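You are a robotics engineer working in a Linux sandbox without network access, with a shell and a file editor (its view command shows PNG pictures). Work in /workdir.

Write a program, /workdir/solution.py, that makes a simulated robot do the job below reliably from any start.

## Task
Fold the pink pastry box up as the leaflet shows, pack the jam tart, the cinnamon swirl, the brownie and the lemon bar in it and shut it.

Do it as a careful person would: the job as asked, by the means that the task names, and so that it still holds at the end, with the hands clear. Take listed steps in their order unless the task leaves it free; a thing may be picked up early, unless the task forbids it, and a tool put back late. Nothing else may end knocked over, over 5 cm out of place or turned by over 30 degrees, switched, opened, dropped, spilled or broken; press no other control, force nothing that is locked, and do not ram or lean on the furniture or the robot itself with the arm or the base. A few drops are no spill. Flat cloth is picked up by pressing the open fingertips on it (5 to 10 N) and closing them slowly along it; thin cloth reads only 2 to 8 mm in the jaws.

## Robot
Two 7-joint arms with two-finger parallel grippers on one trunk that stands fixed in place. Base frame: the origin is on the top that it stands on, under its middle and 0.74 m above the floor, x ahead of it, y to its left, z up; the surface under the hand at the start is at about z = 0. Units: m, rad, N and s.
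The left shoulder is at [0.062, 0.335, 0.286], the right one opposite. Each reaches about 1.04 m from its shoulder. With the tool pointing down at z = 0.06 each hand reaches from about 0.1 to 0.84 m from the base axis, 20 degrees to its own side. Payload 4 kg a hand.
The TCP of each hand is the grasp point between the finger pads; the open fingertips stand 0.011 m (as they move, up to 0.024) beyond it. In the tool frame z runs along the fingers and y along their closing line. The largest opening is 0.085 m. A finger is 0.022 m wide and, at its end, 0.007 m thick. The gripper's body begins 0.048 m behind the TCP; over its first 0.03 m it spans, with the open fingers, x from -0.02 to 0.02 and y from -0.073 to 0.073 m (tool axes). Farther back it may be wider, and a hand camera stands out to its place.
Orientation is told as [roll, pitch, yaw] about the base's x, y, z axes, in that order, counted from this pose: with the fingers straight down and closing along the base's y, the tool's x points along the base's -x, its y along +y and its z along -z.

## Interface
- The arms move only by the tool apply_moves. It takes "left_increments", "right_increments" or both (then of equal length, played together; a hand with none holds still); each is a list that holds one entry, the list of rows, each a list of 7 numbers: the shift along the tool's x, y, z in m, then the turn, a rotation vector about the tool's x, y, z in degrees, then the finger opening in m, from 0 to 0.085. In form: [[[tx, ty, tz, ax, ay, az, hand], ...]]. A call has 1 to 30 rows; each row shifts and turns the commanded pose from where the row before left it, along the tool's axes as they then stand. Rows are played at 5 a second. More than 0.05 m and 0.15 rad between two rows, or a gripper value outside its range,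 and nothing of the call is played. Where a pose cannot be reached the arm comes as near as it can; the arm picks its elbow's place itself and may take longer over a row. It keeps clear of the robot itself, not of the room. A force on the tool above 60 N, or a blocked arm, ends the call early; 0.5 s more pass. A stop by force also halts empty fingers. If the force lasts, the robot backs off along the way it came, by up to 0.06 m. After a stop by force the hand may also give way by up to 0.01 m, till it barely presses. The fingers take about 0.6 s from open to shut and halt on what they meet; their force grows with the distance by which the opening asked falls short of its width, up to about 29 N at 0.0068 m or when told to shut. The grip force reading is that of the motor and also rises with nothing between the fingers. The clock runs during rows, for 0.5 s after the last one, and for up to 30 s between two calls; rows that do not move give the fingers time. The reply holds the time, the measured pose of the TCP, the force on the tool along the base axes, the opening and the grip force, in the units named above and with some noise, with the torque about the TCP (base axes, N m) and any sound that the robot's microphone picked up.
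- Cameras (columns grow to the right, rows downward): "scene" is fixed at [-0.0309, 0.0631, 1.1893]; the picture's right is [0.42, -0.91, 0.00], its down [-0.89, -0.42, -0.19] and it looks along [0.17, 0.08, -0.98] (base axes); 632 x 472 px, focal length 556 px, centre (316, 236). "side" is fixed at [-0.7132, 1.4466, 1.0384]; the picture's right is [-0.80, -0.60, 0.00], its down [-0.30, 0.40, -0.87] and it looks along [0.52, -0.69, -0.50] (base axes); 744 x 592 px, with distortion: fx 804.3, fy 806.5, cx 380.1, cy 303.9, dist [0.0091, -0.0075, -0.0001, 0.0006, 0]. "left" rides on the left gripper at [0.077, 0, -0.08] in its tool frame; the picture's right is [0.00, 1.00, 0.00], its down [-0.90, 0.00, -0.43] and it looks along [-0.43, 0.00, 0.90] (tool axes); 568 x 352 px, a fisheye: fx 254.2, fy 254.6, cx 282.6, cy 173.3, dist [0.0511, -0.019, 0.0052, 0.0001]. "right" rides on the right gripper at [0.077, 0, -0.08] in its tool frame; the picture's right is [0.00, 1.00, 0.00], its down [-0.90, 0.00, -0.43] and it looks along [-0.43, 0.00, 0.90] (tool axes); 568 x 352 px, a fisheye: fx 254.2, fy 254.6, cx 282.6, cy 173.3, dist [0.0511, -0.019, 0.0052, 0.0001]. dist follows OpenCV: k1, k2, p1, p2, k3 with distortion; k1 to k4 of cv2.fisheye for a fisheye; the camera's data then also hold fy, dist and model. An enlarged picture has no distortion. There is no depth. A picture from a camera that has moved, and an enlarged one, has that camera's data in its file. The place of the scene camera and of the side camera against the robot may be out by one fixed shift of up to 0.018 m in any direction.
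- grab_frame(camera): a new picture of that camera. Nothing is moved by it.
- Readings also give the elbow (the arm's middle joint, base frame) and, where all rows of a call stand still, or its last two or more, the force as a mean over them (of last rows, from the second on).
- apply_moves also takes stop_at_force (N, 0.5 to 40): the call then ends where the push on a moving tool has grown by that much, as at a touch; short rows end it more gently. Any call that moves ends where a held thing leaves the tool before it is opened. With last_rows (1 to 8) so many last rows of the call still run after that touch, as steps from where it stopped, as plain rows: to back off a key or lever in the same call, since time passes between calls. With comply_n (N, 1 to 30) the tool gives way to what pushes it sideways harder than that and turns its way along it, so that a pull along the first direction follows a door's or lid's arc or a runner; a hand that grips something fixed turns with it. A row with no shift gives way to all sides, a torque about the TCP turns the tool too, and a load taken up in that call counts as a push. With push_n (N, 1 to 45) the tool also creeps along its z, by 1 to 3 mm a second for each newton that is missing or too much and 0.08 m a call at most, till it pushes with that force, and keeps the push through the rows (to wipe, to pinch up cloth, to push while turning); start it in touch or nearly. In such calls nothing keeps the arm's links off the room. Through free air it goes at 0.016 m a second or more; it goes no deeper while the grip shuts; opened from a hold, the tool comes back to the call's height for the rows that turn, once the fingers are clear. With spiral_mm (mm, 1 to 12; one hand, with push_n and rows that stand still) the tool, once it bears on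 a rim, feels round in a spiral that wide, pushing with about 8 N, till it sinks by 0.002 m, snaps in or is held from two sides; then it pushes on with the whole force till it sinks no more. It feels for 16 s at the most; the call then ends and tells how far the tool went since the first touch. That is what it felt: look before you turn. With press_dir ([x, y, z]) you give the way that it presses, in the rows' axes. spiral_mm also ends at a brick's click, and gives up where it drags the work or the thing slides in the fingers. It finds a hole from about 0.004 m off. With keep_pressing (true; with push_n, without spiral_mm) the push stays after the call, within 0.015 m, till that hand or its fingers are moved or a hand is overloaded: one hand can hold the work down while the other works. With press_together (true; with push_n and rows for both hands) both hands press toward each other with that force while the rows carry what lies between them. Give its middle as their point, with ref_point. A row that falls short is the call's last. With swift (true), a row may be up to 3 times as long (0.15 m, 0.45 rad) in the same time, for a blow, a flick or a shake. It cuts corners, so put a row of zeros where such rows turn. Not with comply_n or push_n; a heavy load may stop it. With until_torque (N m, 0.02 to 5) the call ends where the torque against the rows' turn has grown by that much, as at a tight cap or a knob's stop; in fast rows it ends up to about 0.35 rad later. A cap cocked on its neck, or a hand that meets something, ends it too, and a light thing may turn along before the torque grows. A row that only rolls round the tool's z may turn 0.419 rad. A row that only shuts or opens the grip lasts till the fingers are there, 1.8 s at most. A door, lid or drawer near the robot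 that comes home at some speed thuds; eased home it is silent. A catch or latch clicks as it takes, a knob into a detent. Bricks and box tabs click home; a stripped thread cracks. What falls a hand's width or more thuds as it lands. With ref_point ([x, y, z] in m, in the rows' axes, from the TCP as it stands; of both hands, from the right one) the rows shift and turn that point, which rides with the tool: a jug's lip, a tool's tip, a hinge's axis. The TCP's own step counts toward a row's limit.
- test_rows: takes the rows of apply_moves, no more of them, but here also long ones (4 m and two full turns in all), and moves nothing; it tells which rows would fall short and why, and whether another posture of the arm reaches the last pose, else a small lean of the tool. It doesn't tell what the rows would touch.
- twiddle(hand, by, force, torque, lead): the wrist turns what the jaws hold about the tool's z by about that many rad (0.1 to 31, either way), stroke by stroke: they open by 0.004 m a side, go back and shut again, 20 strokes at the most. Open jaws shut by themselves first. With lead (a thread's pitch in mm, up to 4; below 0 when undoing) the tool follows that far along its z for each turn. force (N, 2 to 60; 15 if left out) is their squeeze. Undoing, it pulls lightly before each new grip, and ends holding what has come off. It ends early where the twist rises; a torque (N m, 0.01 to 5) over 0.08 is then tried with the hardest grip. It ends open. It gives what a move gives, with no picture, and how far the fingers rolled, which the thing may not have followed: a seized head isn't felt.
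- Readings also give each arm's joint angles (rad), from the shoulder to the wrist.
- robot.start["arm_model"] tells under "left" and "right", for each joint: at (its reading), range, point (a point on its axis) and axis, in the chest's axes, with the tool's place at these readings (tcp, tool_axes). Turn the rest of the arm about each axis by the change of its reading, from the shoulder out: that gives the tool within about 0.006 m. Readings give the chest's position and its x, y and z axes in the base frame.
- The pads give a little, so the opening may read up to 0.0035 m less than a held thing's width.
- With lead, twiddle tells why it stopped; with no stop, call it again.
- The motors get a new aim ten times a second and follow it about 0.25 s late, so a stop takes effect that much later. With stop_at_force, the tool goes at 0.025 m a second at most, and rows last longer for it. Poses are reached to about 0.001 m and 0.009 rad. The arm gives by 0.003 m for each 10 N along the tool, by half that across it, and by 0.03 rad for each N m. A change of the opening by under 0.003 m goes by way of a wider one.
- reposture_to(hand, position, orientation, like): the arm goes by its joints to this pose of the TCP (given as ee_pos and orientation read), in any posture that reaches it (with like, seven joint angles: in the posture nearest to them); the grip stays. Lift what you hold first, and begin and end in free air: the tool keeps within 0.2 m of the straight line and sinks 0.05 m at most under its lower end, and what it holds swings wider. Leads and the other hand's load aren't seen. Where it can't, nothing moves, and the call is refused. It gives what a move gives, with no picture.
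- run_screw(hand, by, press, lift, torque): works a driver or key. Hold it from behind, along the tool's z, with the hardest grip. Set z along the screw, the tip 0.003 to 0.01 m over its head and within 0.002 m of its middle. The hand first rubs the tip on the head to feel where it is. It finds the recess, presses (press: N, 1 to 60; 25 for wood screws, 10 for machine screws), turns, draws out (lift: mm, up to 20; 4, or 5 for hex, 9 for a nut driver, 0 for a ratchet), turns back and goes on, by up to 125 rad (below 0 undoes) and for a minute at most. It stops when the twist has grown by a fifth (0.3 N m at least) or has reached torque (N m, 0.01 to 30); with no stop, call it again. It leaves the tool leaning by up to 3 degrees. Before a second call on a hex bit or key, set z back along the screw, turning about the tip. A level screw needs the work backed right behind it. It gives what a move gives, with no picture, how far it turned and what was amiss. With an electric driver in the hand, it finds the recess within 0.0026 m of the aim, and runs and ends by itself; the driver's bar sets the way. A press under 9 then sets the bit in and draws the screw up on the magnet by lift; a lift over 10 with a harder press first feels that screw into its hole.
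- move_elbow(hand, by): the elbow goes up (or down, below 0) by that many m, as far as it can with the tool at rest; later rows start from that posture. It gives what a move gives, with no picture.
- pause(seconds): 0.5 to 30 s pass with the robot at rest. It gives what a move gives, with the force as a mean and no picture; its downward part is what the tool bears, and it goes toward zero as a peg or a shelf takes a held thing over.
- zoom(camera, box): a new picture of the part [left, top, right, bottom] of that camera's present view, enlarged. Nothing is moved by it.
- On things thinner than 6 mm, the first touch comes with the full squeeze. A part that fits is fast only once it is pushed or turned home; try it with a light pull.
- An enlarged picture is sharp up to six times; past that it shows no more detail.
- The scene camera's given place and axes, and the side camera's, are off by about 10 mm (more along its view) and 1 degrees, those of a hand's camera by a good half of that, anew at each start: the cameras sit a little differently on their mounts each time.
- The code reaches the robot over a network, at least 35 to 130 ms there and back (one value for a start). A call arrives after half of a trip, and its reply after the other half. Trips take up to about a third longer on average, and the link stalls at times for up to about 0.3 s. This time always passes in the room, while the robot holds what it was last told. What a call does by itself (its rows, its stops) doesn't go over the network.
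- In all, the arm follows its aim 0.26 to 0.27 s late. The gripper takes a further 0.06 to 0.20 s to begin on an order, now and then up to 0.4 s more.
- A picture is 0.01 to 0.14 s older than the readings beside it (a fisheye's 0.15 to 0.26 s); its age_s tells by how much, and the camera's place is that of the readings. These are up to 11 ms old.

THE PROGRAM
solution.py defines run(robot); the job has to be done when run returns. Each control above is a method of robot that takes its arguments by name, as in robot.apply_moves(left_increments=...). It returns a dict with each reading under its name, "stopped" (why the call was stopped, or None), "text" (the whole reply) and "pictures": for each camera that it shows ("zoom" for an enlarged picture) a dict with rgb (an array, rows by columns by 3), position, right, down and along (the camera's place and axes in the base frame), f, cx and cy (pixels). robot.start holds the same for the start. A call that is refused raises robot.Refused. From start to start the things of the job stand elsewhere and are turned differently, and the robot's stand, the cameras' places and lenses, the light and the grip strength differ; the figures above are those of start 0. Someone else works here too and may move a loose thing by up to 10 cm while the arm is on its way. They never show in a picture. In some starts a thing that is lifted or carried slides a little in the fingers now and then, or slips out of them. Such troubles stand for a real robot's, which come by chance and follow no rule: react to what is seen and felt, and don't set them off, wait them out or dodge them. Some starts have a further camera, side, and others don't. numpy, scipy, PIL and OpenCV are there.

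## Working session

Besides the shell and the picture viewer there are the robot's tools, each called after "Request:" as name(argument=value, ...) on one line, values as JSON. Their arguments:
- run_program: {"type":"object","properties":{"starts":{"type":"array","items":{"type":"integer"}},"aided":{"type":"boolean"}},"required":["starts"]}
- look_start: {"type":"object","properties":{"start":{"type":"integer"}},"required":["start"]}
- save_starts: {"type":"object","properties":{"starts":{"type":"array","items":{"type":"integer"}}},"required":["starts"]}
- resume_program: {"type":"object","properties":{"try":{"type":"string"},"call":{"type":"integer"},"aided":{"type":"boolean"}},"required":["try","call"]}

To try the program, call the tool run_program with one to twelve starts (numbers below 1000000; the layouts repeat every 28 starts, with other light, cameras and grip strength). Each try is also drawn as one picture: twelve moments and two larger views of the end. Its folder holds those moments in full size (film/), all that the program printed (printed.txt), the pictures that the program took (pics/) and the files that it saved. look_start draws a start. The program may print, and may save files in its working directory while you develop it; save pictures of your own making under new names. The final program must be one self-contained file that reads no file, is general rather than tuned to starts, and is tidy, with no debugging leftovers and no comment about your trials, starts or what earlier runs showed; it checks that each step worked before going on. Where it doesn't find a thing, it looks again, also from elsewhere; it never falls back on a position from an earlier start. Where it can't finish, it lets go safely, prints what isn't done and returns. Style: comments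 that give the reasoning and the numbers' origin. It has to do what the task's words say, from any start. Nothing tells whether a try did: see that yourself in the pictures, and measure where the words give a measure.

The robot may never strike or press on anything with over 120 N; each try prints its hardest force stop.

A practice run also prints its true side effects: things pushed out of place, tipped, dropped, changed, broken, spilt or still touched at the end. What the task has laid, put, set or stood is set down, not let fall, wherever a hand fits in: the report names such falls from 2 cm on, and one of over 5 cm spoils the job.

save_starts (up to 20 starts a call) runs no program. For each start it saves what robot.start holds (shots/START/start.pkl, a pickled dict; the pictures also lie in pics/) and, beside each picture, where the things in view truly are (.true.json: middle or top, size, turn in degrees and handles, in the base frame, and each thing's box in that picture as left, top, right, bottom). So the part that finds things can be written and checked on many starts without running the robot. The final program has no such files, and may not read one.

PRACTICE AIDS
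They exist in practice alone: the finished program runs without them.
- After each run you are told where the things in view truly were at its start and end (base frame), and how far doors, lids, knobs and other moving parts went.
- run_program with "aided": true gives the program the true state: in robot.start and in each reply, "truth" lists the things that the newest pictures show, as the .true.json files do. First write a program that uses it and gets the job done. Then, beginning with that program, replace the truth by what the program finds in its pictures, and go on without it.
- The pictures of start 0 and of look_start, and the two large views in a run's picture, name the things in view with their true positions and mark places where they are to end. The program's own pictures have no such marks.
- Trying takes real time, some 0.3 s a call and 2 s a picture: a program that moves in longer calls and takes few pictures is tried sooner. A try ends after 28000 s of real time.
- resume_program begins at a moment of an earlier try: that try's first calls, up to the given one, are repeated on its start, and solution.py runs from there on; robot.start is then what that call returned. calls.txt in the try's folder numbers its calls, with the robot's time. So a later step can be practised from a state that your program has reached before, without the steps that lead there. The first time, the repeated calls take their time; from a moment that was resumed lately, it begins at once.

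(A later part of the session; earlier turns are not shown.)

```bash
cd /workdir && ls && cat dev/build.sh && wc -l src/*.py && diff -r src dev/src_055 | head -120
```

```text
__pycache__
dev
pics
runs
shots
solution.py
src
start0
#!/bin/bash
# build.sh final | build.sh "PYTHON SETTINGS"
cd /workdir
if [ "$1" = final ]; then cat src/?_*.py > solution.py; else (cat src/?_*.py; echo; echo "$1"; cat dev/hooks.py; [ -n "$2" ] && cat $2) > solution.py; fi
python3 -m py_compile solution.py && wc -l solution.py
   205 src/a_geo.py
   317 src/b_view.py
   150 src/c_room.py
   281 src/d_arm.py
   362 src/e_plan.py
   378 src/f_folds.py
   426 src/g_job.py
  2119 total
diff -r src/e_plan.py dev/src_055/e_plan.py
207,209c207,208
<         # The fine grid is slow to search, and is needed only for a narrow passage. At a pinch the
<         # card may graze something, which it is too light and limp to harm.
<         for spacing, margin in ((20, 10), (10, 3), (10, -3)):
---
>         # The fine grid is slow to search, and is needed only for a narrow passage.
>         for spacing, margin in ((20, 10), (10, 3)):
diff -r src/g_job.py dev/src_055/g_job.py
358,363c358,362
<         # The hand has felt it stand there, which holds unless a picture shows it elsewhere.
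<         pastry.place, view = pastry.slot_in(self.box), self.view(arm)
<         if not self.box.explain([view]):
<             self.inspect()
<         pastry.locate([view], pastry.place, 30, CARD)
<         if pastry.misfit(self.box) > 12:
---
>         # The hand has felt it stand on the box's floor. Only a picture that shows otherwise counts.
>         self.box.expect_place(self.box.place, 2)
>         view = self.view(arm)
>         self.box.explain([view])
>         if pastry.locate([view], pastry.slot_in(self.box), 30, CARD) and pastry.misfit(self.box) > 12:
```

```bash
cd /workdir && cat dev/x_drop.py && cat dev/hooks.py && cat dev/sum.sh dev/lg.sh dev/vb.sh
```

```text
# development only: let each pastry fall once, to exercise the recovery
_pick = Job.pick
_DROPPED = set()


def pick(self, pastry, arm, take):
    _pick(self, pastry, arm, take)
    if pastry.name in _DROPPED:
        return
    _DROPPED.add(pastry.name)
    rng = np.random.default_rng(int(abs(self.link.robot.start["left_ee_pos"][0]) * 1e4))
    kind = rng.permutation(["beside", "in", "lid", "edge"])[len(_DROPPED) - 1]
    if kind == "edge":
        way = (self.box.place - self.room.slate)[:2]
        spots = placed(np.array([(0, 103), (0, -103), (93, 0), (-93, 0)]), self.room.slate)
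        spot = spots[length(spots - self.box.place[:2]).argmin()]
    else:
        spots = placed(np.array({"beside": [(116, 10), (-116, 10), (0, -102), (114, 190), (-114, 190)], "in": [(40, 25)], "lid": [(10, 185)]}[kind]), self.box.place)
        spot = spots[length(spots - arm.pose[:2]).argmin()]
    try:
        self.travel(arm, np.array([*spot, *arm.pose[2:]]))
    except OutOfReach:
        return
    log("DROP", kind, pastry.name, spot)
    arm.unload()
    arm.set_jaws(min(85, arm.jaws() + 20))
    raise Trouble("test drop")


Job.pick = pick
_Sinit = Surroundings.__init__


def _sinit(self, pastry, *a):
    _Sinit(self, pastry, *a)
    if not self.flat or self.foot != 8:
        log("   lie", pastry.name, self.flat, round(float(self.foot), 1))


Surroundings.__init__ = _sinit


# ============================ development hooks (never part of the final program)
import pickle as _pk, time as _tm, traceback as _tb, os as _os
np.set_printoptions(precision=1, suppress=True, linewidth=220)
_LOG = open("log.txt", "w")
_T0 = _tm.time()
TRUTH = {}
_print = print
FRESH = set()
_S = {"clock": 0, "n": 0}
_SHORT = dict(zip(NAMES, "b Rs Ls Rfe Lfe F T I Rbe Lbe B L Rw Lw Fl".split()))
_TN = {"right wing": "right lid wing", "left wing": "left lid wing", "flap": "lid flap"}
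USE_TRUTH = globals().get("USE_TRUTH", False)
TRIES = globals().get("TRIES")
if TRIES:
    Job.TRIES = TRIES
STOP_AFTER = globals().get("STOP_AFTER")


def log(*a):
    _print(f"[{_S['clock']:.0f} #{_S['n']}]", *a, file=_LOG, flush=True)


def print_(*a, _p=print):
    log("PRINT", *a)


def _take(r):
    _S["clock"] = r.get("clock", _S["clock"])
    if r.get("truth"):
        FRESH.clear()
    for t in r.get("truth") or []:
        TRUTH[t["name"]] = t
        FRESH.add(t["name"])


def true_state():
    b = TRUTH.get("pink pastry box")
    if not b:
        return None
    ang = [b["tilt"]] + [TRUTH.get("pink pastry box " + _TN.get(n, n), {}).get("now", 0) for n in NAMES[1:]]
    return np.array([b["centre"][0] * 1000, b["centre"][1] * 1000, b["yaw"]]), np.array(ang, float)


def angs(a, skip=(0, 90)):
    return " ".join(f"{_SHORT[n]}={x:.0f}" for n, x in zip(NAMES, a) if min(abs(x - s) for s in skip) > 1.6)


_call = Link.call


_VER = open("verbose.txt", "w")
_JOINTS = open("joints.pkl", "wb")


def call(self, control, **kw):
    r = _call(self, control, **kw)
    _S["n"] += 1
    _take(r)
    if control == "test_rows":
        if "every row" not in r["text"]:
            log("   TEST", r["text"][:400].replace("\n", " | "))
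        return r
    for l in r.get("text", "").split("\n"):
        if any(w in l for w in ("out of reach", "passed its limit", "blocked", "left the", "slip", "heard")) and not l.startswith("truth") and control != "move_elbow":
            log("   TXT", l[:230])
    job = _S.get("job")
    if control != "grab_frame" and job:
        t = true_state() or (job.box.place, job.box.angles)
        _pk.dump((_S["n"], {k: r[k] for k in r if k.startswith(("left_", "right_"))}), _JOINTS)
        _JOINTS.flush()
        for arm in job.arms:
            if f"{arm.side}_increments" in kw or kw.get("hand") == arm.side or (control == "pause" and arm is _S.get("last")):
                _S["last"] = arm
                ax = Rotation.from_euler("xyz", arm.read("orientation")).as_matrix() * [-1, 1, -1]
                tip = 1000 * arm.read("ee_pos") + ax[:, 2] * overhang(arm.jaws())
                _print(f"#{_S['n']} {_S['clock']:.0f}", _tb.extract_stack()[-4].name[:9], arm.side[0], local(tip, t[0]), "F", turned(arm.read("force"), -t[0][2]),
                       f"g {arm.jaws():.1f}/{float(arm.read('gripper_force')):.0f}",
                       angs(t[1]) if t[1].round().tolist() != _S.get("ang") else "", "STOP" if r["stopped"] else "",
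                       "|", (1000 * arm.read("ee_pos")).round().astype(int), "q", np.degrees(arm.read("joint angles")).round().astype(int), file=_VER, flush=True)
                _S["ang"] = t[1].round().tolist()
    for name, t in TRUTH.items():
        if name in FRESH and ("pink" not in name or name == "pink pastry box") and "centre" in t:
            c, old = np.array(t["centre"]) * 1000, _S.get("pos " + name)
            held = job and (any(a.load for a in job.arms) or (name == "pink pastry box" and any(f.name in ("carry", "drag") for f in _tb.extract_stack()[-8:])))
            if old is not None and length((c - old)[:2]) > 8 and not held:
                log("   MOVED", name, old, "->", c, t.get("yaw"), t.get("tilt"))
            _S["pos " + name] = c
    return r


Link.call = call
_view = Job.view
RECORDS = open("records.pkl", "wb")


def view(self, arm):
    v = _view(self, arm)
    p = dict(v.picture)
    p["rgb"] = cv2.imencode(".png", np.asarray(p["rgb"]))[1]
    _pk.dump(dict(picture=p, side=arm.side, state=self.box.state.copy(), cover=self.box.cover.copy(), loose=self.box.loose.copy(), laden=v.laden, doubt=self.doubt,
                  truth=true_state(), things={k: TRUTH[k] for k in TRUTH if "pink" not in k}, n=_S["n"], tag=_S.get("tag"), pose=arm.pose.copy(),
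                  caller=[f.name for f in _tb.extract_stack()[-6:-1]]), RECORDS)
    RECORDS.flush()
    return v


Job.view = view
_explain = Tracker.explain
_belied = Tracker._belied


def explain(self, views, guesses=({},), search=None):
    r = _explain(self, views, guesses, search)
    t = true_state()
    head = "  " + ("look" if len(guesses) == 1 else "INSPECT") + ("-search" if search else "") + " " + "".join(v.side[0] for v in views)
    bel = [round(float(_belied(self, v))) for v in views]
    head += ("" if r else " FAILED") + (f" bel {bel}" if max(bel) > 3 else "")
    if t is None:
        log(head, self.place, angs(self.angles))
        return r
    e = self.place - t[0]
    e[2] = wrap(e[2])
    e[:2] = turned(e[:2], -t[0][2])
    d = self.angles - t[1]
    fresh = ["pink pastry box " + _TN.get(n, n) in FRESH for n in NAMES]
    log(head, "err", e, ("| " + angs(t[1])) if len(guesses) > 1 else "", "|", " ".join(f"{_SHORT[n]}{x:+.0f}" for n, x, f in zip(NAMES, d, fresh) if abs(x) > 4 and f))
    return r


Tracker.explain = explain


def _wrap_log(cls, name, show):
    old = getattr(cls, name)

    def new(self, *a, **k):
        t = _tm.process_time()
        r = old(self, *a, **k)
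        log(show(self, a, r), f"({_tm.process_time() - t:.1f}s)")
        return r
    setattr(cls, name, new)


def _opt(self, a, r):
    o, h, route = r
    tag = o.tag[0].panel if isinstance(o.tag, tuple) else f"take {o.tag}"
    _S["tag"] = tag
    return f"choose {tag} {o.arm.side[0]} {o.poses[1][3:5]} hold {None if h is None else h[1][[0, 1, 3, 4]]} {route[0]} -> {route[-1] if len(route) > 1 else 'stay'}"


_wrap_log(Planner, "choose", _opt)
_wrap_log(Planner, "leg", lambda s, a, r: f" leg {r[0].side[0]} {r[1][[0, 1, 3]]} {len(r[2])}/{len(a[0])}")
_wrap_log(Job, "survey", lambda s, a, r: f"survey {s.box.place} slate {s.room.slate} {[p.place for p in s.pastries]}")
_survey = Job.survey


RESUME = globals().get("RESUME")   # (run folder, call, first step)


def survey(self):
    _S["job"] = self
    if RESUME:
        d = _pk.load(open(f"/workdir/runs/{RESUME[0]}/room.pkl", "rb"))
        self.room.obstacles, self.room.slate = d["obstacles"], d["slate"]
        self.room.set_clutter(d["obstacles"]["clutter"][0] < 0)
        _pk.dump(d, open("room.pkl", "wb"))
        for p, q in zip(self.pastries, d["pastries"]):
            p.place, p.seen = q, q is not None
        with open(f"/workdir/runs/{RESUME[0]}/records.pkl", "rb") as f, contextlib.suppress(EOFError):
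            while True:
                r = _pk.load(f)
                if r["n"] > RESUME[1]:
                    break
                self.box.state[:], self.box.cover, rec = r["state"], r["cover"], r
        t = rec["truth"]
        if t:
            for n, x in zip(NAMES, t[1]):
                TRUTH.setdefault("pink pastry box " + _TN.get(n, n), {"now": x})
            t = true_state() or t
            self.box.expect_place(t[0], 1)
            self.box.expect_angles({n: x for n, x in zip(NAMES[1:], t[1][1:]) if abs(x) > 2}, 2)
            if t[1][INDEX["inner wall"]] > 85:
                self.box.expect_angles(RollFront().result, 0.7)
        _S["skip"] = True
        _S["n"] = RESUME[1]
        return
    _survey(self)
    _pk.dump(dict(obstacles={k: (v[0].astype("f4"), v[1]) for k, v in self.room.obstacles.items()}, slate=self.room.slate, box=self.box.place,
                  pastries=[p.place for p in self.pastries], truth=dict(TRUTH), poses=[a.pose for a in self.arms]), open("room.pkl", "wb"))
    if STOP_AFTER == "survey":
        raise GiveUp


Job.survey = survey
_locate = Pastry.locate


def locate(self, *a, **k):
    r = _locate(self, *a, **k)
    t = TRUTH.get(self.name)
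    if t:
        tp = np.array([t["centre"][0] * 1000, t["centre"][1] * 1000, t["yaw"]])
        e = None if self.place is None else np.append((self.place - tp)[:2], 0 if self.round else wrap(2 * (self.place - tp)[2]) / 2)
        log("  locate", self.name, r, "err", e, "true", tp, t["centre"][2], t["tilt"])
    else:
        log("  locate", self.name, r, self.place)
    return r


Pastry.locate = locate
_attempt = Job.attempt


def attempt(self, what, *a):
    if _S.get("skip") and RESUME[2] not in what:
        return
    _S["skip"] = False
    log("==", what, f"real {_tm.time() - _T0:.0f}")
    _attempt(self, what, *a)
    if STOP_AFTER and STOP_AFTER in what:
        raise GiveUp


Job.attempt = attempt
print = print_


def run(robot):
    _take(robot.start)
    try:
        job = Job(robot)
        job.run()
    except Exception:
        log(_tb.format_exc())
        return
    log("END", f"real {_tm.time() - _T0:.0f}")
    t = true_state()
    if t:
        log(angs(t[1]), {p.name: (local(np.array(TRUTH[p.name]["centre"]) * 1000, t[0]).round().tolist(), TRUTH[p.name]["tilt"]) for p in job.pastries})
#!/bin/bash
# sum.sh RUN : troubles per start
for d in /workdir/runs/$1_start*; do echo "--- ${d##*/}"; grep -E "PRINT|TXT|TEST|MOVED|Error|FAILED" $d/log.txt | grep -v -E "click, click|can: row 1$|MOVED.* 1[12]\.\] ->.* 1[12]\.\]|held thing left" | sed -E 's/While trying to //; s/Not done: (.{30}).*/Not done \1/; s/err \[.*//' | cut -c1-150 | uniq -f2 | head -${2:-12}; done
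#!/bin/bash
# lg.sh RUN [tail] : condensed log
cut -c1-${W:-190} /workdir/runs/$1/log.txt | grep -v -E "look (l|r|lr|rl) err \[[^]]*\] +\| *$" | grep -v " leg " | tail -${2:-1000}
#!/bin/bash
awk -v a=$2 -v b=$3 '{n=substr($1,2)+0} n>=a&&n<=b' /workdir/runs/$1/verbose.txt | sed -E 's/ \|.*//; s/ +/ /g; s/\[ /[/g' | ( [ -n "$4" ] && sed -E "s/ ($4)=-?[0-9]+//g" || cat ) | cut -c1-150
```

```bash
cd /workdir && dev/build.sh final && grep -n -i -E "start [0-9]|trial|debug|earlier run|TODO|layout" solution.py | head; awk 'length>110' solution.py | wc -l; awk 'length>120' solution.py | wc -l
```

```text
2119 solution.py
44
6
```

Request:
run_program(starts=[112,113,114,115,116,117,118,119,120,123])

```text
start 112: the program ran to its end; ended at 1288 s after 570 calls; force stops 0; side effects: none; picture: runs/056_start112/film.png
truly, at the start (base frame, m): pink pastry box middle [0.113, 0.145, 0.001], turned -83.0 degrees; jam tart middle [0.214, -0.149, 0.017], turned -94.0 degrees; pink pastry box inside top [0.114, 0.145, 0.002], turned -83.0 degrees; cinnamon swirl middle [0.212, -0.233, 0.017], turned -54.0 degrees; brownie middle [0.308, -0.158, 0.017], turned -86.0 degrees; lemon bar middle [0.304, -0.241, 0.017], turned -174.0 degrees; pink pastry box right lid wing middle [0.312, 0.07, 0.001], turned to 0.0 degrees (shut 90.0, open 0.0); pink pastry box lid flap middle [0.382, 0.178, 0.001], turned to -0.0 degrees (shut 90.0, open 0.0); pink pastry box right back ear middle [0.219, 0.049, 0.001], turned to 0.0 degrees (shut 90.0, open 0.0); pink pastry box lid middle [0.297, 0.167, 0.001], turned to -0.0 degrees (shut 90.0, open 0.0); pink pastry box back wall middle [0.207, 0.156, 0.001], turned to -0.0 degrees (shut 90.0, open 0.0); serving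 slate middle [0.259, -0.195, 0.004], turned -94.0 degrees; pink pastry box right side middle [0.126, 0.038, 0.001], turned to -0.0 degrees (shut 90.0, open 0.0); pink pastry box left lid wing middle [0.288, 0.265, 0.001], turned to 0.0 degrees (shut 90.0, open 0.0); pink pastry box left back ear middle [0.193, 0.263, 0.001], turned to 0.0 degrees (shut 90.0, open 0.0); pink pastry box right front ear middle [0.033, 0.027, 0.001], turned to -0.0 degrees (shut 90.0, open 0.0)
truly, at the end (base frame, m): pink pastry box middle [0.431, -0.043, 0.001], turned -13.0 degrees; jam tart middle [0.469, -0.025, 0.011], turned -64.0 degrees; pink pastry box inside top [0.431, -0.042, 0.002], turned -13.0 degrees; brownie middle [0.386, -0.045, 0.011], turned -29.0 degrees; lemon bar middle [0.442, -0.062, 0.011], turned -28.0 degrees; pink pastry box wall top middle [0.416, -0.106, 0.055], turned to 89.4 degrees (shut 90.0, open 0.0); pink pastry box front wall middle [0.416, -0.108, 0.028], turned to 89.5 degrees (shut 90.0, open 0.0); pink pastry box inner wall middle [0.417, -0.103, 0.028], turned to 89.8 degrees (shut 90.0, open 0.0); pink pastry box lid flap middle [0.417, -0.101, 0.026], turned to 87.7 degrees (shut 90.0, open 0.0); pink pastry box left front ear middle [0.365, -0.094, 0.028], turned to 89.6 degrees (shut 90.0, open 0.0); pink pastry box lid middle [0.432, -0.04, 0.052], turned to 92.5 degrees (shut 90.0, open 0.0); pink pastry box right lid wing middle [0.507, -0.06, 0.031], turned to 88.1 degrees (shut 90.0, open 0.0); pink pastry box left lid wing middle [0.355, -0.024, 0.031], turned to 88.1 degrees (shut 90.0, open 0.0); pink pastry box right side middle [0.51, -0.061, 0.028], turned to 89.4 degrees (shut 90.0, open 0.0); pink pastry box left side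 middle [0.352, -0.024, 0.028], turned to 89.4 degrees (shut 90.0, open 0.0); serving slate middle [0.259, -0.195, 0.004], turned -94.0 degrees
truly, parts that move: pink pastry box right lid wing turns from 90 (shut) to 0 (open) degrees: 0 at the start, 0 to 150.9 on the way, 88.1 at the end; pink pastry box lid flap turns from 90 (shut) to 0 (open) degrees: -0 at the start, -1.7 to 121.9 on the way, 87.7 at the end; pink pastry box right back ear turns from 90 (shut) to 0 (open) degrees: 0 at the start, -12.3 to 143.3 on the way, 89.8 at the end; pink pastry box lid turns from 90 (shut) to 0 (open) degrees: -0 at the start, -0.6 to 92.5 on the way, 92.5 at the end; pink pastry box back wall turns from 90 (shut) to 0 (open) degrees: -0 at the start, -0.2 to 90.5 on the way, 90.3 at the end; pink pastry box right side turns from 90 (shut) to 0 (open) degrees: -0 at the start, -0 to 143.8 on the way, 89.4 at the end; pink pastry box left lid wing turns from 90 (shut) to 0 (open) degrees: 0 at the start, 0 to 147.9 on the way, 88.1 at the end; pink pastry box left back ear turns from 90 (shut) to 0 (open) degrees: 0 at the start, -11 to 140 on the way, 89.8 at the end
The box is folded, packed and shut.

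start 113: the program ran to its end; ended at 1517 s after 617 calls; force stops 0; side effects: none; picture: runs/056_start113/film.png
truly, at the start (base frame, m): pink pastry box middle [0.118, -0.16, 0.001], turned 34.0 degrees; jam tart middle [0.264, -0.563, 0.017], turned 172.0 degrees; pink pastry box inside top [0.117, -0.159, 0.002], turned 34.0 degrees; cinnamon swirl middle [0.181, -0.555, 0.017], turned -148.0 degrees; brownie middle [0.249, -0.656, 0.017], turned 180.0 degrees; lemon bar middle [0.166, -0.646, 0.017], turned 92.0 degrees; pastry box leaflet middle [0.506, 0.181, 0.133], turned -87.0 degrees; pink pastry box right front ear middle [0.26, -0.179, 0.001], turned to -0.0 degrees (shut 90.0, open 0.0); pink pastry box right side middle [0.208, -0.1, 0.001], turned to -0.0 degrees (shut 90.0, open 0.0); serving slate middle [0.216, -0.604, 0.004], turned 172.0 degrees; pink pastry box right back ear middle [0.156, -0.023, 0.001], turned to 0.0 degrees (shut 90.0, open 0.0); pink pastry box wall top middle [0.186, -0.263, 0.001], turned to -0.0 degrees (shut 90.0, open 0.0); pink pastry box front wall middle [0.17, -0.239, 0.001], turned to -0.0 degrees (shut 90.0, open 0.0); pink pastry box inner wall middle [0.202, -0.287, 0.001], turned to -0.0 degrees (shut 90.0, open 0.0)
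truly, at the end (base frame, m): pink pastry box middle [0.193, -0.15, 0.001], turned -86.0 degrees; jam tart middle [0.226, -0.184, 0.011], turned -72.0 degrees; pink pastry box inside top [0.194, -0.15, 0.002], turned -86.0 degrees; cinnamon swirl middle [0.222, -0.123, 0.011], turned 166.0 degrees; brownie middle [0.176, -0.109, 0.011], turned 79.0 degrees; lemon bar middle [0.176, -0.165, 0.011], turned -100.0 degrees; pink pastry box lid middle [0.199, -0.15, 0.055], turned to 92.3 degrees (shut 90.0, open 0.0); pink pastry box wall top middle [0.128, -0.155, 0.055], turned to 89.0 degrees (shut 90.0, open 0.0); pink pastry box left lid wing middle [0.19, -0.072, 0.034], turned to 88.4 degrees (shut 90.0, open 0.0); pink pastry box lid flap middle [0.134, -0.154, 0.032], turned to 87.5 degrees (shut 90.0, open 0.0); pink pastry box inner wall middle [0.131, -0.155, 0.028], turned to 90.2 degrees (shut 90.0, open 0.0); pink pastry box left front ear middle [0.125, -0.103, 0.028], turned to 89.6 degrees (shut 90.0, open 0.0); pink pastry box front wall middle [0.126, -0.155, 0.028], turned to 89.5 degrees (shut 90.0, open 0.0); pink pastry box left side middle [0.187, -0.069, 0.028], turned to 89.4 degrees (shut 90.0, open 0.0); pink pastry box right lid wing middle [0.201, -0.228, 0.034], turned to 89.4 degrees (shut 90.0, open 0.0); pink pastry box left back ear middle [0.254, -0.093, 0.028], turned to 89.5 degrees (shut 90.0, open 0.0)
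truly, parts that move: pink pastry box right front ear turns from 90 (shut) to 0 (open) degrees: -0 at the start, -11.3 to 145.5 on the way, 89.6 at the end; pink pastry box right side turns from 90 (shut) to 0 (open) degrees: -0 at the start, -0 to 143.3 on the way, 89.4 at the end; pink pastry box right back ear turns from 90 (shut) to 0 (open) degrees: 0 at the start, -11.3 to 140.5 on the way, 89.5 at the end; pink pastry box wall top turns from 90 (shut) to 0 (open) degrees: -0 at the start, -0.1 to 102.6 on the way, 89 at the end; pink pastry box front wall turns from 90 (shut) to 0 (open) degrees: -0 at the start, -0 to 91.4 on the way, 89.5 at the end; pink pastry box inner wall turns from 90 (shut) to 0 (open) degrees: -0 at the start, -0.1 to 107 on the way, 90.2 at the end; pink pastry box left front ear turns from 90 (shut) to 0 (open) degrees: -0 at the start, -14.5 to 145.1 on the way, 89.6 at the end; pink pastry box right lid wing turns from 90 (shut) to 0 (open) degrees: 0 at the start, 0 to 152.1 on the way, 89.4 at the end
The box is folded, packed and shut.

start 114: the program ran to its end; ended at 1336 s after 567 calls; force stops 0; side effects: none; picture: runs/056_start114/film.png
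truly, at the start (base frame, m): pink pastry box middle [0.302, -0.317, 0.001], turned -97.0 degrees; jam tart middle [0.162, -0.609, 0.017], turned -85.0 degrees; pink pastry box inside top [0.303, -0.317, 0.002], turned -97.0 degrees; cinnamon swirl middle [0.174, -0.692, 0.017], turned -45.0 degrees; brownie middle [0.256, -0.602, 0.017], turned -77.0 degrees; lemon bar middle [0.266, -0.684, 0.017], turned -165.0 degrees; pastry box leaflet middle [0.472, 0.173, 0.133], turned -88.0 degrees; pink pastry box left side middle [0.314, -0.21, 0.001], turned to -0.0 degrees (shut 90.0, open 0.0); pink pastry box left back ear middle [0.407, -0.221, 0.001], turned to 0.0 degrees (shut 90.0, open 0.0); pink pastry box left front ear middle [0.221, -0.199, 0.001], turned to -0.0 degrees (shut 90.0, open 0.0); serving slate middle [0.214, -0.646, 0.004], turned -85.0 degrees; pink pastry box left lid wing middle [0.5, -0.242, 0.001], turned to 0.0 degrees (shut 90.0, open 0.0); pink pastry box back wall middle [0.395, -0.328, 0.001], turned to -0.0 degrees (shut 90.0, open 0.0); pink pastry box front wall middle [0.208, -0.306, 0.001], turned to -0.0 degrees (shut 90.0, open 0.0); pink pastry box lid middle [0.485, -0.339, 0.001], turned to 0.0 degrees (shut 90.0, open 0.0); pink pastry box wall top middle [0.179, -0.303, 0.001], turned to -0.0 degrees (shut 90.0, open 0.0)
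truly, at the end (base frame, m): pink pastry box middle [0.195, -0.149, 0.001], turned -96.0 degrees; jam tart middle [0.222, -0.188, 0.011], turned 43.0 degrees; pink pastry box inside top [0.196, -0.149, 0.002], turned -96.0 degrees; cinnamon swirl middle [0.23, -0.128, 0.011], turned 140.0 degrees; pink pastry box lid middle [0.201, -0.149, 0.055], turned to 92.4 degrees (shut 90.0, open 0.0); pink pastry box wall top middle [0.13, -0.143, 0.055], turned to 89.1 degrees (shut 90.0, open 0.0); pink pastry box back wall middle [0.263, -0.156, 0.028], turned to 87.8 degrees (shut 90.0, open 0.0); pink pastry box right back ear middle [0.255, -0.207, 0.028], turned to 89.5 degrees (shut 90.0, open 0.0); pink pastry box right lid wing middle [0.19, -0.227, 0.034], turned to 88.4 degrees (shut 90.0, open 0.0); pink pastry box left back ear middle [0.265, -0.103, 0.028], turned to 89.5 degrees (shut 90.0, open 0.0); pink pastry box left lid wing middle [0.205, -0.071, 0.034], turned to 88.2 degrees (shut 90.0, open 0.0); pink pastry box lid flap middle [0.137, -0.143, 0.032], turned to 87.5 degrees (shut 90.0, open 0.0); pink pastry box right side middle [0.187, -0.23, 0.028], turned to 89.4 degrees (shut 90.0, open 0.0); pink pastry box inner wall middle [0.133, -0.143, 0.028], turned to 90.1 degrees (shut 90.0, open 0.0); pink pastry box left side middle [0.203, -0.068, 0.028], turned to 89.4 degrees (shut 90.0, open 0.0); pink pastry box front wall middle [0.128, -0.142, 0.028], turned to 89.5 degrees (shut 90.0, open 0.0)
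truly, parts that move: pink pastry box left side turns from 90 (shut) to 0 (open) degrees: -0 at the start, -0 to 145.1 on the way, 89.4 at the end; pink pastry box left back ear turns from 90 (shut) to 0 (open) degrees: 0 at the start, -16.3 to 141.8 on the way, 89.5 at the end; pink pastry box left front ear turns from 90 (shut) to 0 (open) degrees: -0 at the start, -16.4 to 143 on the way, 89.6 at the end; pink pastry box left lid wing turns from 90 (shut) to 0 (open) degrees: 0 at the start, 0 to 149.8 on the way, 88.2 at the end; pink pastry box back wall turns from 90 (shut) to 0 (open) degrees: -0 at the start, -0.1 to 90.5 on the way, 87.8 at the end; pink pastry box front wall turns from 90 (shut) to 0 (open) degrees: -0 at the start, -0.1 to 90.5 on the way, 89.5 at the end; pink pastry box lid turns from 90 (shut) to 0 (open) degrees: 0 at the start, -0.6 to 92.5 on the way, 92.4 at the end; pink pastry box wall top turns from 90 (shut) to 0 (open) degrees: -0 at the start, -0 to 101.7 on the way, 89.1 at the end
The box is folded, packed and shut.

start 115: the program ran to its end; ended at 1471 s after 623 calls; force stops 0; side effects: none; picture: runs/056_start115/film.png
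truly, at the start (base frame, m): pink pastry box middle [0.12, 0.17, 0.001], turned -2.0 degrees; jam tart middle [0.312, -0.17, 0.017], turned -134.0 degrees; pink pastry box inside top [0.12, 0.171, 0.002], turned -2.0 degrees; cinnamon swirl middle [0.257, -0.234, 0.017], turned -94.0 degrees; brownie middle [0.378, -0.237, 0.017], turned -126.0 degrees; lemon bar middle [0.322, -0.298, 0.017], turned 146.0 degrees; serving slate middle [0.318, -0.234, 0.004], turned -134.0 degrees
truly, at the end (base frame, m): pink pastry box middle [0.517, -0.059, 0.001], turned 177.0 degrees; jam tart middle [0.483, -0.083, 0.011], turned 85.0 degrees; pink pastry box inside top [0.517, -0.061, 0.002], turned 177.0 degrees; cinnamon swirl middle [0.54, -0.094, 0.011], turned -177.0 degrees; brownie middle [0.564, -0.051, 0.011], turned -19.0 degrees; lemon bar middle [0.503, -0.045, 0.011], turned -21.0 degrees; pink pastry box wall top middle [0.521, 0.006, 0.055], turned to 87.7 degrees (shut 90.0, open 0.0); pink pastry box lid flap middle [0.52, -0.001, 0.032], turned to 87.6 degrees (shut 90.0, open 0.0); pink pastry box front wall middle [0.521, 0.008, 0.028], turned to 89.5 degrees (shut 90.0, open 0.0); pink pastry box inner wall middle [0.52, 0.003, 0.029], turned to 91.6 degrees (shut 90.0, open 0.0); pink pastry box right front ear middle [0.469, 0.008, 0.028], turned to 89.6 degrees (shut 90.0, open 0.0); pink pastry box left front ear middle [0.573, 0.003, 0.028], turned to 89.6 degrees (shut 90.0, open 0.0); pink pastry box lid middle [0.517, -0.065, 0.055], turned to 92.3 degrees (shut 90.0, open 0.0); pink pastry box right lid wing middle [0.439, -0.058, 0.034], turned to 88.5 degrees (shut 90.0, open 0.0); pink pastry box left lid wing middle [0.595, -0.066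, 0.034], turned to 88.2 degrees (shut 90.0, open 0.0); pink pastry box right side middle [0.436, -0.055, 0.028], turned to 89.4 degrees (shut 90.0, open 0.0)
truly, parts that move: pink pastry box right front ear turns from 90 (shut) to 0 (open) degrees: -0 at the start, -10.2 to 142.4 on the way, 89.6 at the end; pink pastry box right side turns from 90 (shut) to 0 (open) degrees: -0 at the start, -0 to 142.8 on the way, 89.4 at the end; pink pastry box front wall turns from 90 (shut) to 0 (open) degrees: -0 at the start, -0.1 to 90.5 on the way, 89.5 at the end; pink pastry box right back ear turns from 90 (shut) to 0 (open) degrees: 0 at the start, -10.2 to 141.2 on the way, 89.5 at the end; pink pastry box wall top turns from 90 (shut) to 0 (open) degrees: -0 at the start, -0 to 102.6 on the way, 87.7 at the end; pink pastry box inner wall turns from 90 (shut) to 0 (open) degrees: -0 at the start, -0 to 105.6 on the way, 91.6 at the end; pink pastry box back wall turns from 90 (shut) to 0 (open) degrees: -0 at the start, -0.1 to 90.5 on the way, 87.8 at the end; pink pastry box right lid wing turns from 90 (shut) to 0 (open) degrees: 0 at the start, 0 to 150.1 on the way, 88.5 at the end
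While trying to put up the sides: the right arm fell short.
While trying to fold in the front ears: the right arm fell short.
While trying to raise the back wall: the right arm would fall short.
While trying to raise the back wall: the right arm would fall short.
The box is folded, packed and shut.

start 116: the program ran to its end; ended at 1201 s after 527 calls; force stops 0; side effects: none; picture: runs/056_start116/film.png
truly, at the start (base frame, m): pink pastry box middle [0.197, 0.054, 0.001], turned -91.0 degrees; jam tart middle [0.215, -0.234, 0.017], turned -68.0 degrees; pink pastry box inside top [0.198, 0.054, 0.002], turned -91.0 degrees; cinnamon swirl middle [0.25, -0.31, 0.017], turned -28.0 degrees; brownie middle [0.302, -0.2, 0.017], turned -60.0 degrees; lemon bar middle [0.336, -0.276, 0.017], turned -148.0 degrees; pink pastry box right lid wing middle [0.384, -0.047, 0.001], turned to 0.0 degrees (shut 90.0, open 0.0); pink pastry box right back ear middle [0.289, -0.055, 0.001], turned to 0.0 degrees (shut 90.0, open 0.0); pink pastry box lid middle [0.382, 0.051, 0.001], turned to 0.0 degrees (shut 90.0, open 0.0); pink pastry box back wall middle [0.291, 0.053, 0.001], turned to -0.0 degrees (shut 90.0, open 0.0); pink pastry box lid flap middle [0.468, 0.05, 0.001], turned to 0.0 degrees (shut 90.0, open 0.0); pink pastry box right side middle [0.196, -0.054, 0.001], turned to -0.0 degrees (shut 90.0, open 0.0); pink pastry box left lid wing middle [0.386, 0.149, 0.001], turned to 0.0 degrees (shut 90.0, open 0.0); serving slate middle [0.275, -0.255, 0.004], turned -68.0 degrees; pink pastry box left back ear middle [0.292, 0.16, 0.001], turned to 0.0 degrees (shut 90.0, open 0.0); pink pastry box right front ear middle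 [0.102, -0.053, 0.001], turned to -0.0 degrees (shut 90.0, open 0.0)
truly, at the end (base frame, m): pink pastry box middle [0.218, -0.015, 0.001], turned -61.0 degrees; jam tart middle [0.262, -0.031, 0.011], turned 95.0 degrees; pink pastry box inside top [0.219, -0.014, 0.002], turned -61.0 degrees; cinnamon swirl middle [0.236, 0.023, 0.011], turned 131.0 degrees; brownie middle [0.188, 0.016, 0.011], turned -73.0 degrees; lemon bar middle [0.212, -0.035, 0.011], turned -76.0 degrees; pink pastry box wall top middle [0.161, -0.046, 0.055], turned to 88.8 degrees (shut 90.0, open 0.0); pink pastry box lid flap middle [0.167, -0.043, 0.032], turned to 87.5 degrees (shut 90.0, open 0.0); pink pastry box front wall middle [0.159, -0.047, 0.028], turned to 89.5 degrees (shut 90.0, open 0.0); pink pastry box lid middle [0.223, -0.012, 0.055], turned to 92.4 degrees (shut 90.0, open 0.0); pink pastry box inner wall middle [0.164, -0.045, 0.029], turned to 90.4 degrees (shut 90.0, open 0.0); pink pastry box left front ear middle [0.137, 0.0, 0.028], turned to 89.6 degrees (shut 90.0, open 0.0); pink pastry box right front ear middle [0.186, -0.091, 0.028], turned to 89.6 degrees (shut 90.0, open 0.0); pink pastry box right lid wing middle [0.258, -0.082, 0.034], turned to 89.4 degrees (shut 90.0, open 0.0); pink pastry box right side middle [0.257, -0.086, 0.028], turned to 89.4 degrees (shut 90.0, open 0.0); pink pastry box right back ear middle [0.301, -0.03, 0.028], turned to 89.5 degrees (shut 90.0, open 0.0)
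truly, parts that move: pink pastry box right lid wing turns from 90 (shut) to 0 (open) degrees: 0 at the start, 0 to 152.1 on the way, 89.4 at the end; pink pastry box right back ear turns from 90 (shut) to 0 (open) degrees: 0 at the start, -13.6 to 142.9 on the way, 89.5 at the end; pink pastry box lid turns from 90 (shut) to 0 (open) degrees: 0 at the start, -0.6 to 92.7 on the way, 92.4 at the end; pink pastry box back wall turns from 90 (shut) to 0 (open) degrees: -0 at the start, -0.2 to 90.4 on the way, 87.8 at the end; pink pastry box lid flap turns from 90 (shut) to 0 (open) degrees: 0 at the start, -1.3 to 117.7 on the way, 87.5 at the end; pink pastry box right side turns from 90 (shut) to 0 (open) degrees: -0 at the start, -0 to 144.5 on the way, 89.4 at the end; pink pastry box left lid wing turns from 90 (shut) to 0 (open) degrees: 0 at the start, 0 to 150.7 on the way, 88.8 at the end; pink pastry box left back ear turns from 90 (shut) to 0 (open) degrees: 0 at the start, -13.1 to 139.8 on the way, 89.5 at the end
The box is folded, packed and shut.

start 117: the program ran to its end; ended at 1772 s after 770 calls; force stops 0; side effects: none; picture: runs/056_start117/film.png
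truly, at the start (base frame, m): pink pastry box middle [0.15, 0.088, 0.001], turned -96.0 degrees; jam tart middle [0.218, -0.304, 0.017], turned -82.0 degrees; pink pastry box inside top [0.152, 0.088, 0.002], turned -96.0 degrees; cinnamon swirl middle [0.233, -0.387, 0.017], turned -42.0 degrees; brownie middle [0.311, -0.294, 0.017], turned -74.0 degrees; lemon bar middle [0.324, -0.376, 0.017], turned -162.0 degrees; pink pastry box lid flap middle [0.42, 0.059, 0.001], turned to 0.0 degrees (shut 90.0, open 0.0); serving slate middle [0.271, -0.339, 0.004], turned -82.0 degrees; pink pastry box right lid wing middle [0.327, -0.029, 0.001], turned to 0.0 degrees (shut 90.0, open 0.0); pink pastry box lid middle [0.334, 0.068, 0.001], turned to 0.0 degrees (shut 90.0, open 0.0); pink pastry box left lid wing middle [0.348, 0.166, 0.001], turned to 0.0 degrees (shut 90.0, open 0.0); pink pastry box right back ear middle [0.232, -0.029, 0.001], turned to 0.0 degrees (shut 90.0, open 0.0); pink pastry box back wall middle [0.244, 0.078, 0.001], turned to -0.0 degrees (shut 90.0, open 0.0)
truly, at the end (base frame, m): pink pastry box middle [0.201, -0.088, 0.001], turned -75.0 degrees; jam tart middle [0.234, -0.111, 0.011], turned 105.0 degrees; pink pastry box inside top [0.202, -0.088, 0.002], turned -75.0 degrees; cinnamon swirl middle [0.226, -0.055, 0.011], turned 63.0 degrees; brownie middle [0.176, -0.052, 0.011], turned 90.0 degrees; lemon bar middle [0.19, -0.109, 0.011], turned -91.0 degrees; pink pastry box wall top middle [0.138, -0.104, 0.055], turned to 85.8 degrees (shut 90.0, open 0.0); pink pastry box front wall middle [0.135, -0.105, 0.028], turned to 89.5 degrees (shut 90.0, open 0.0); pink pastry box inner wall middle [0.14, -0.104, 0.029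], turned to 93.4 degrees (shut 90.0, open 0.0); pink pastry box left front ear middle [0.124, -0.054, 0.028], turned to 89.6 degrees (shut 90.0, open 0.0); pink pastry box right front ear middle [0.151, -0.155, 0.028], turned to 89.6 degrees (shut 90.0, open 0.0); pink pastry box lid flap middle [0.362, -0.045, 0.143], turned to 69.9 degrees (shut 90.0, open 0.0); pink pastry box left side middle [0.18, -0.009, 0.028], turned to 89.0 degrees (shut 90.0, open 0.0); pink pastry box right side middle [0.221, -0.166, 0.028], turned to 89.3 degrees (shut 90.0, open 0.0); pink pastry box left back ear middle [0.254, -0.019, 0.028], turned to 80.0 degrees (shut 90.0, open 0.0); pink pastry box right back ear middle [0.281, -0.121, 0.028], turned to 80.8 degrees (shut 90.0, open 0.0)
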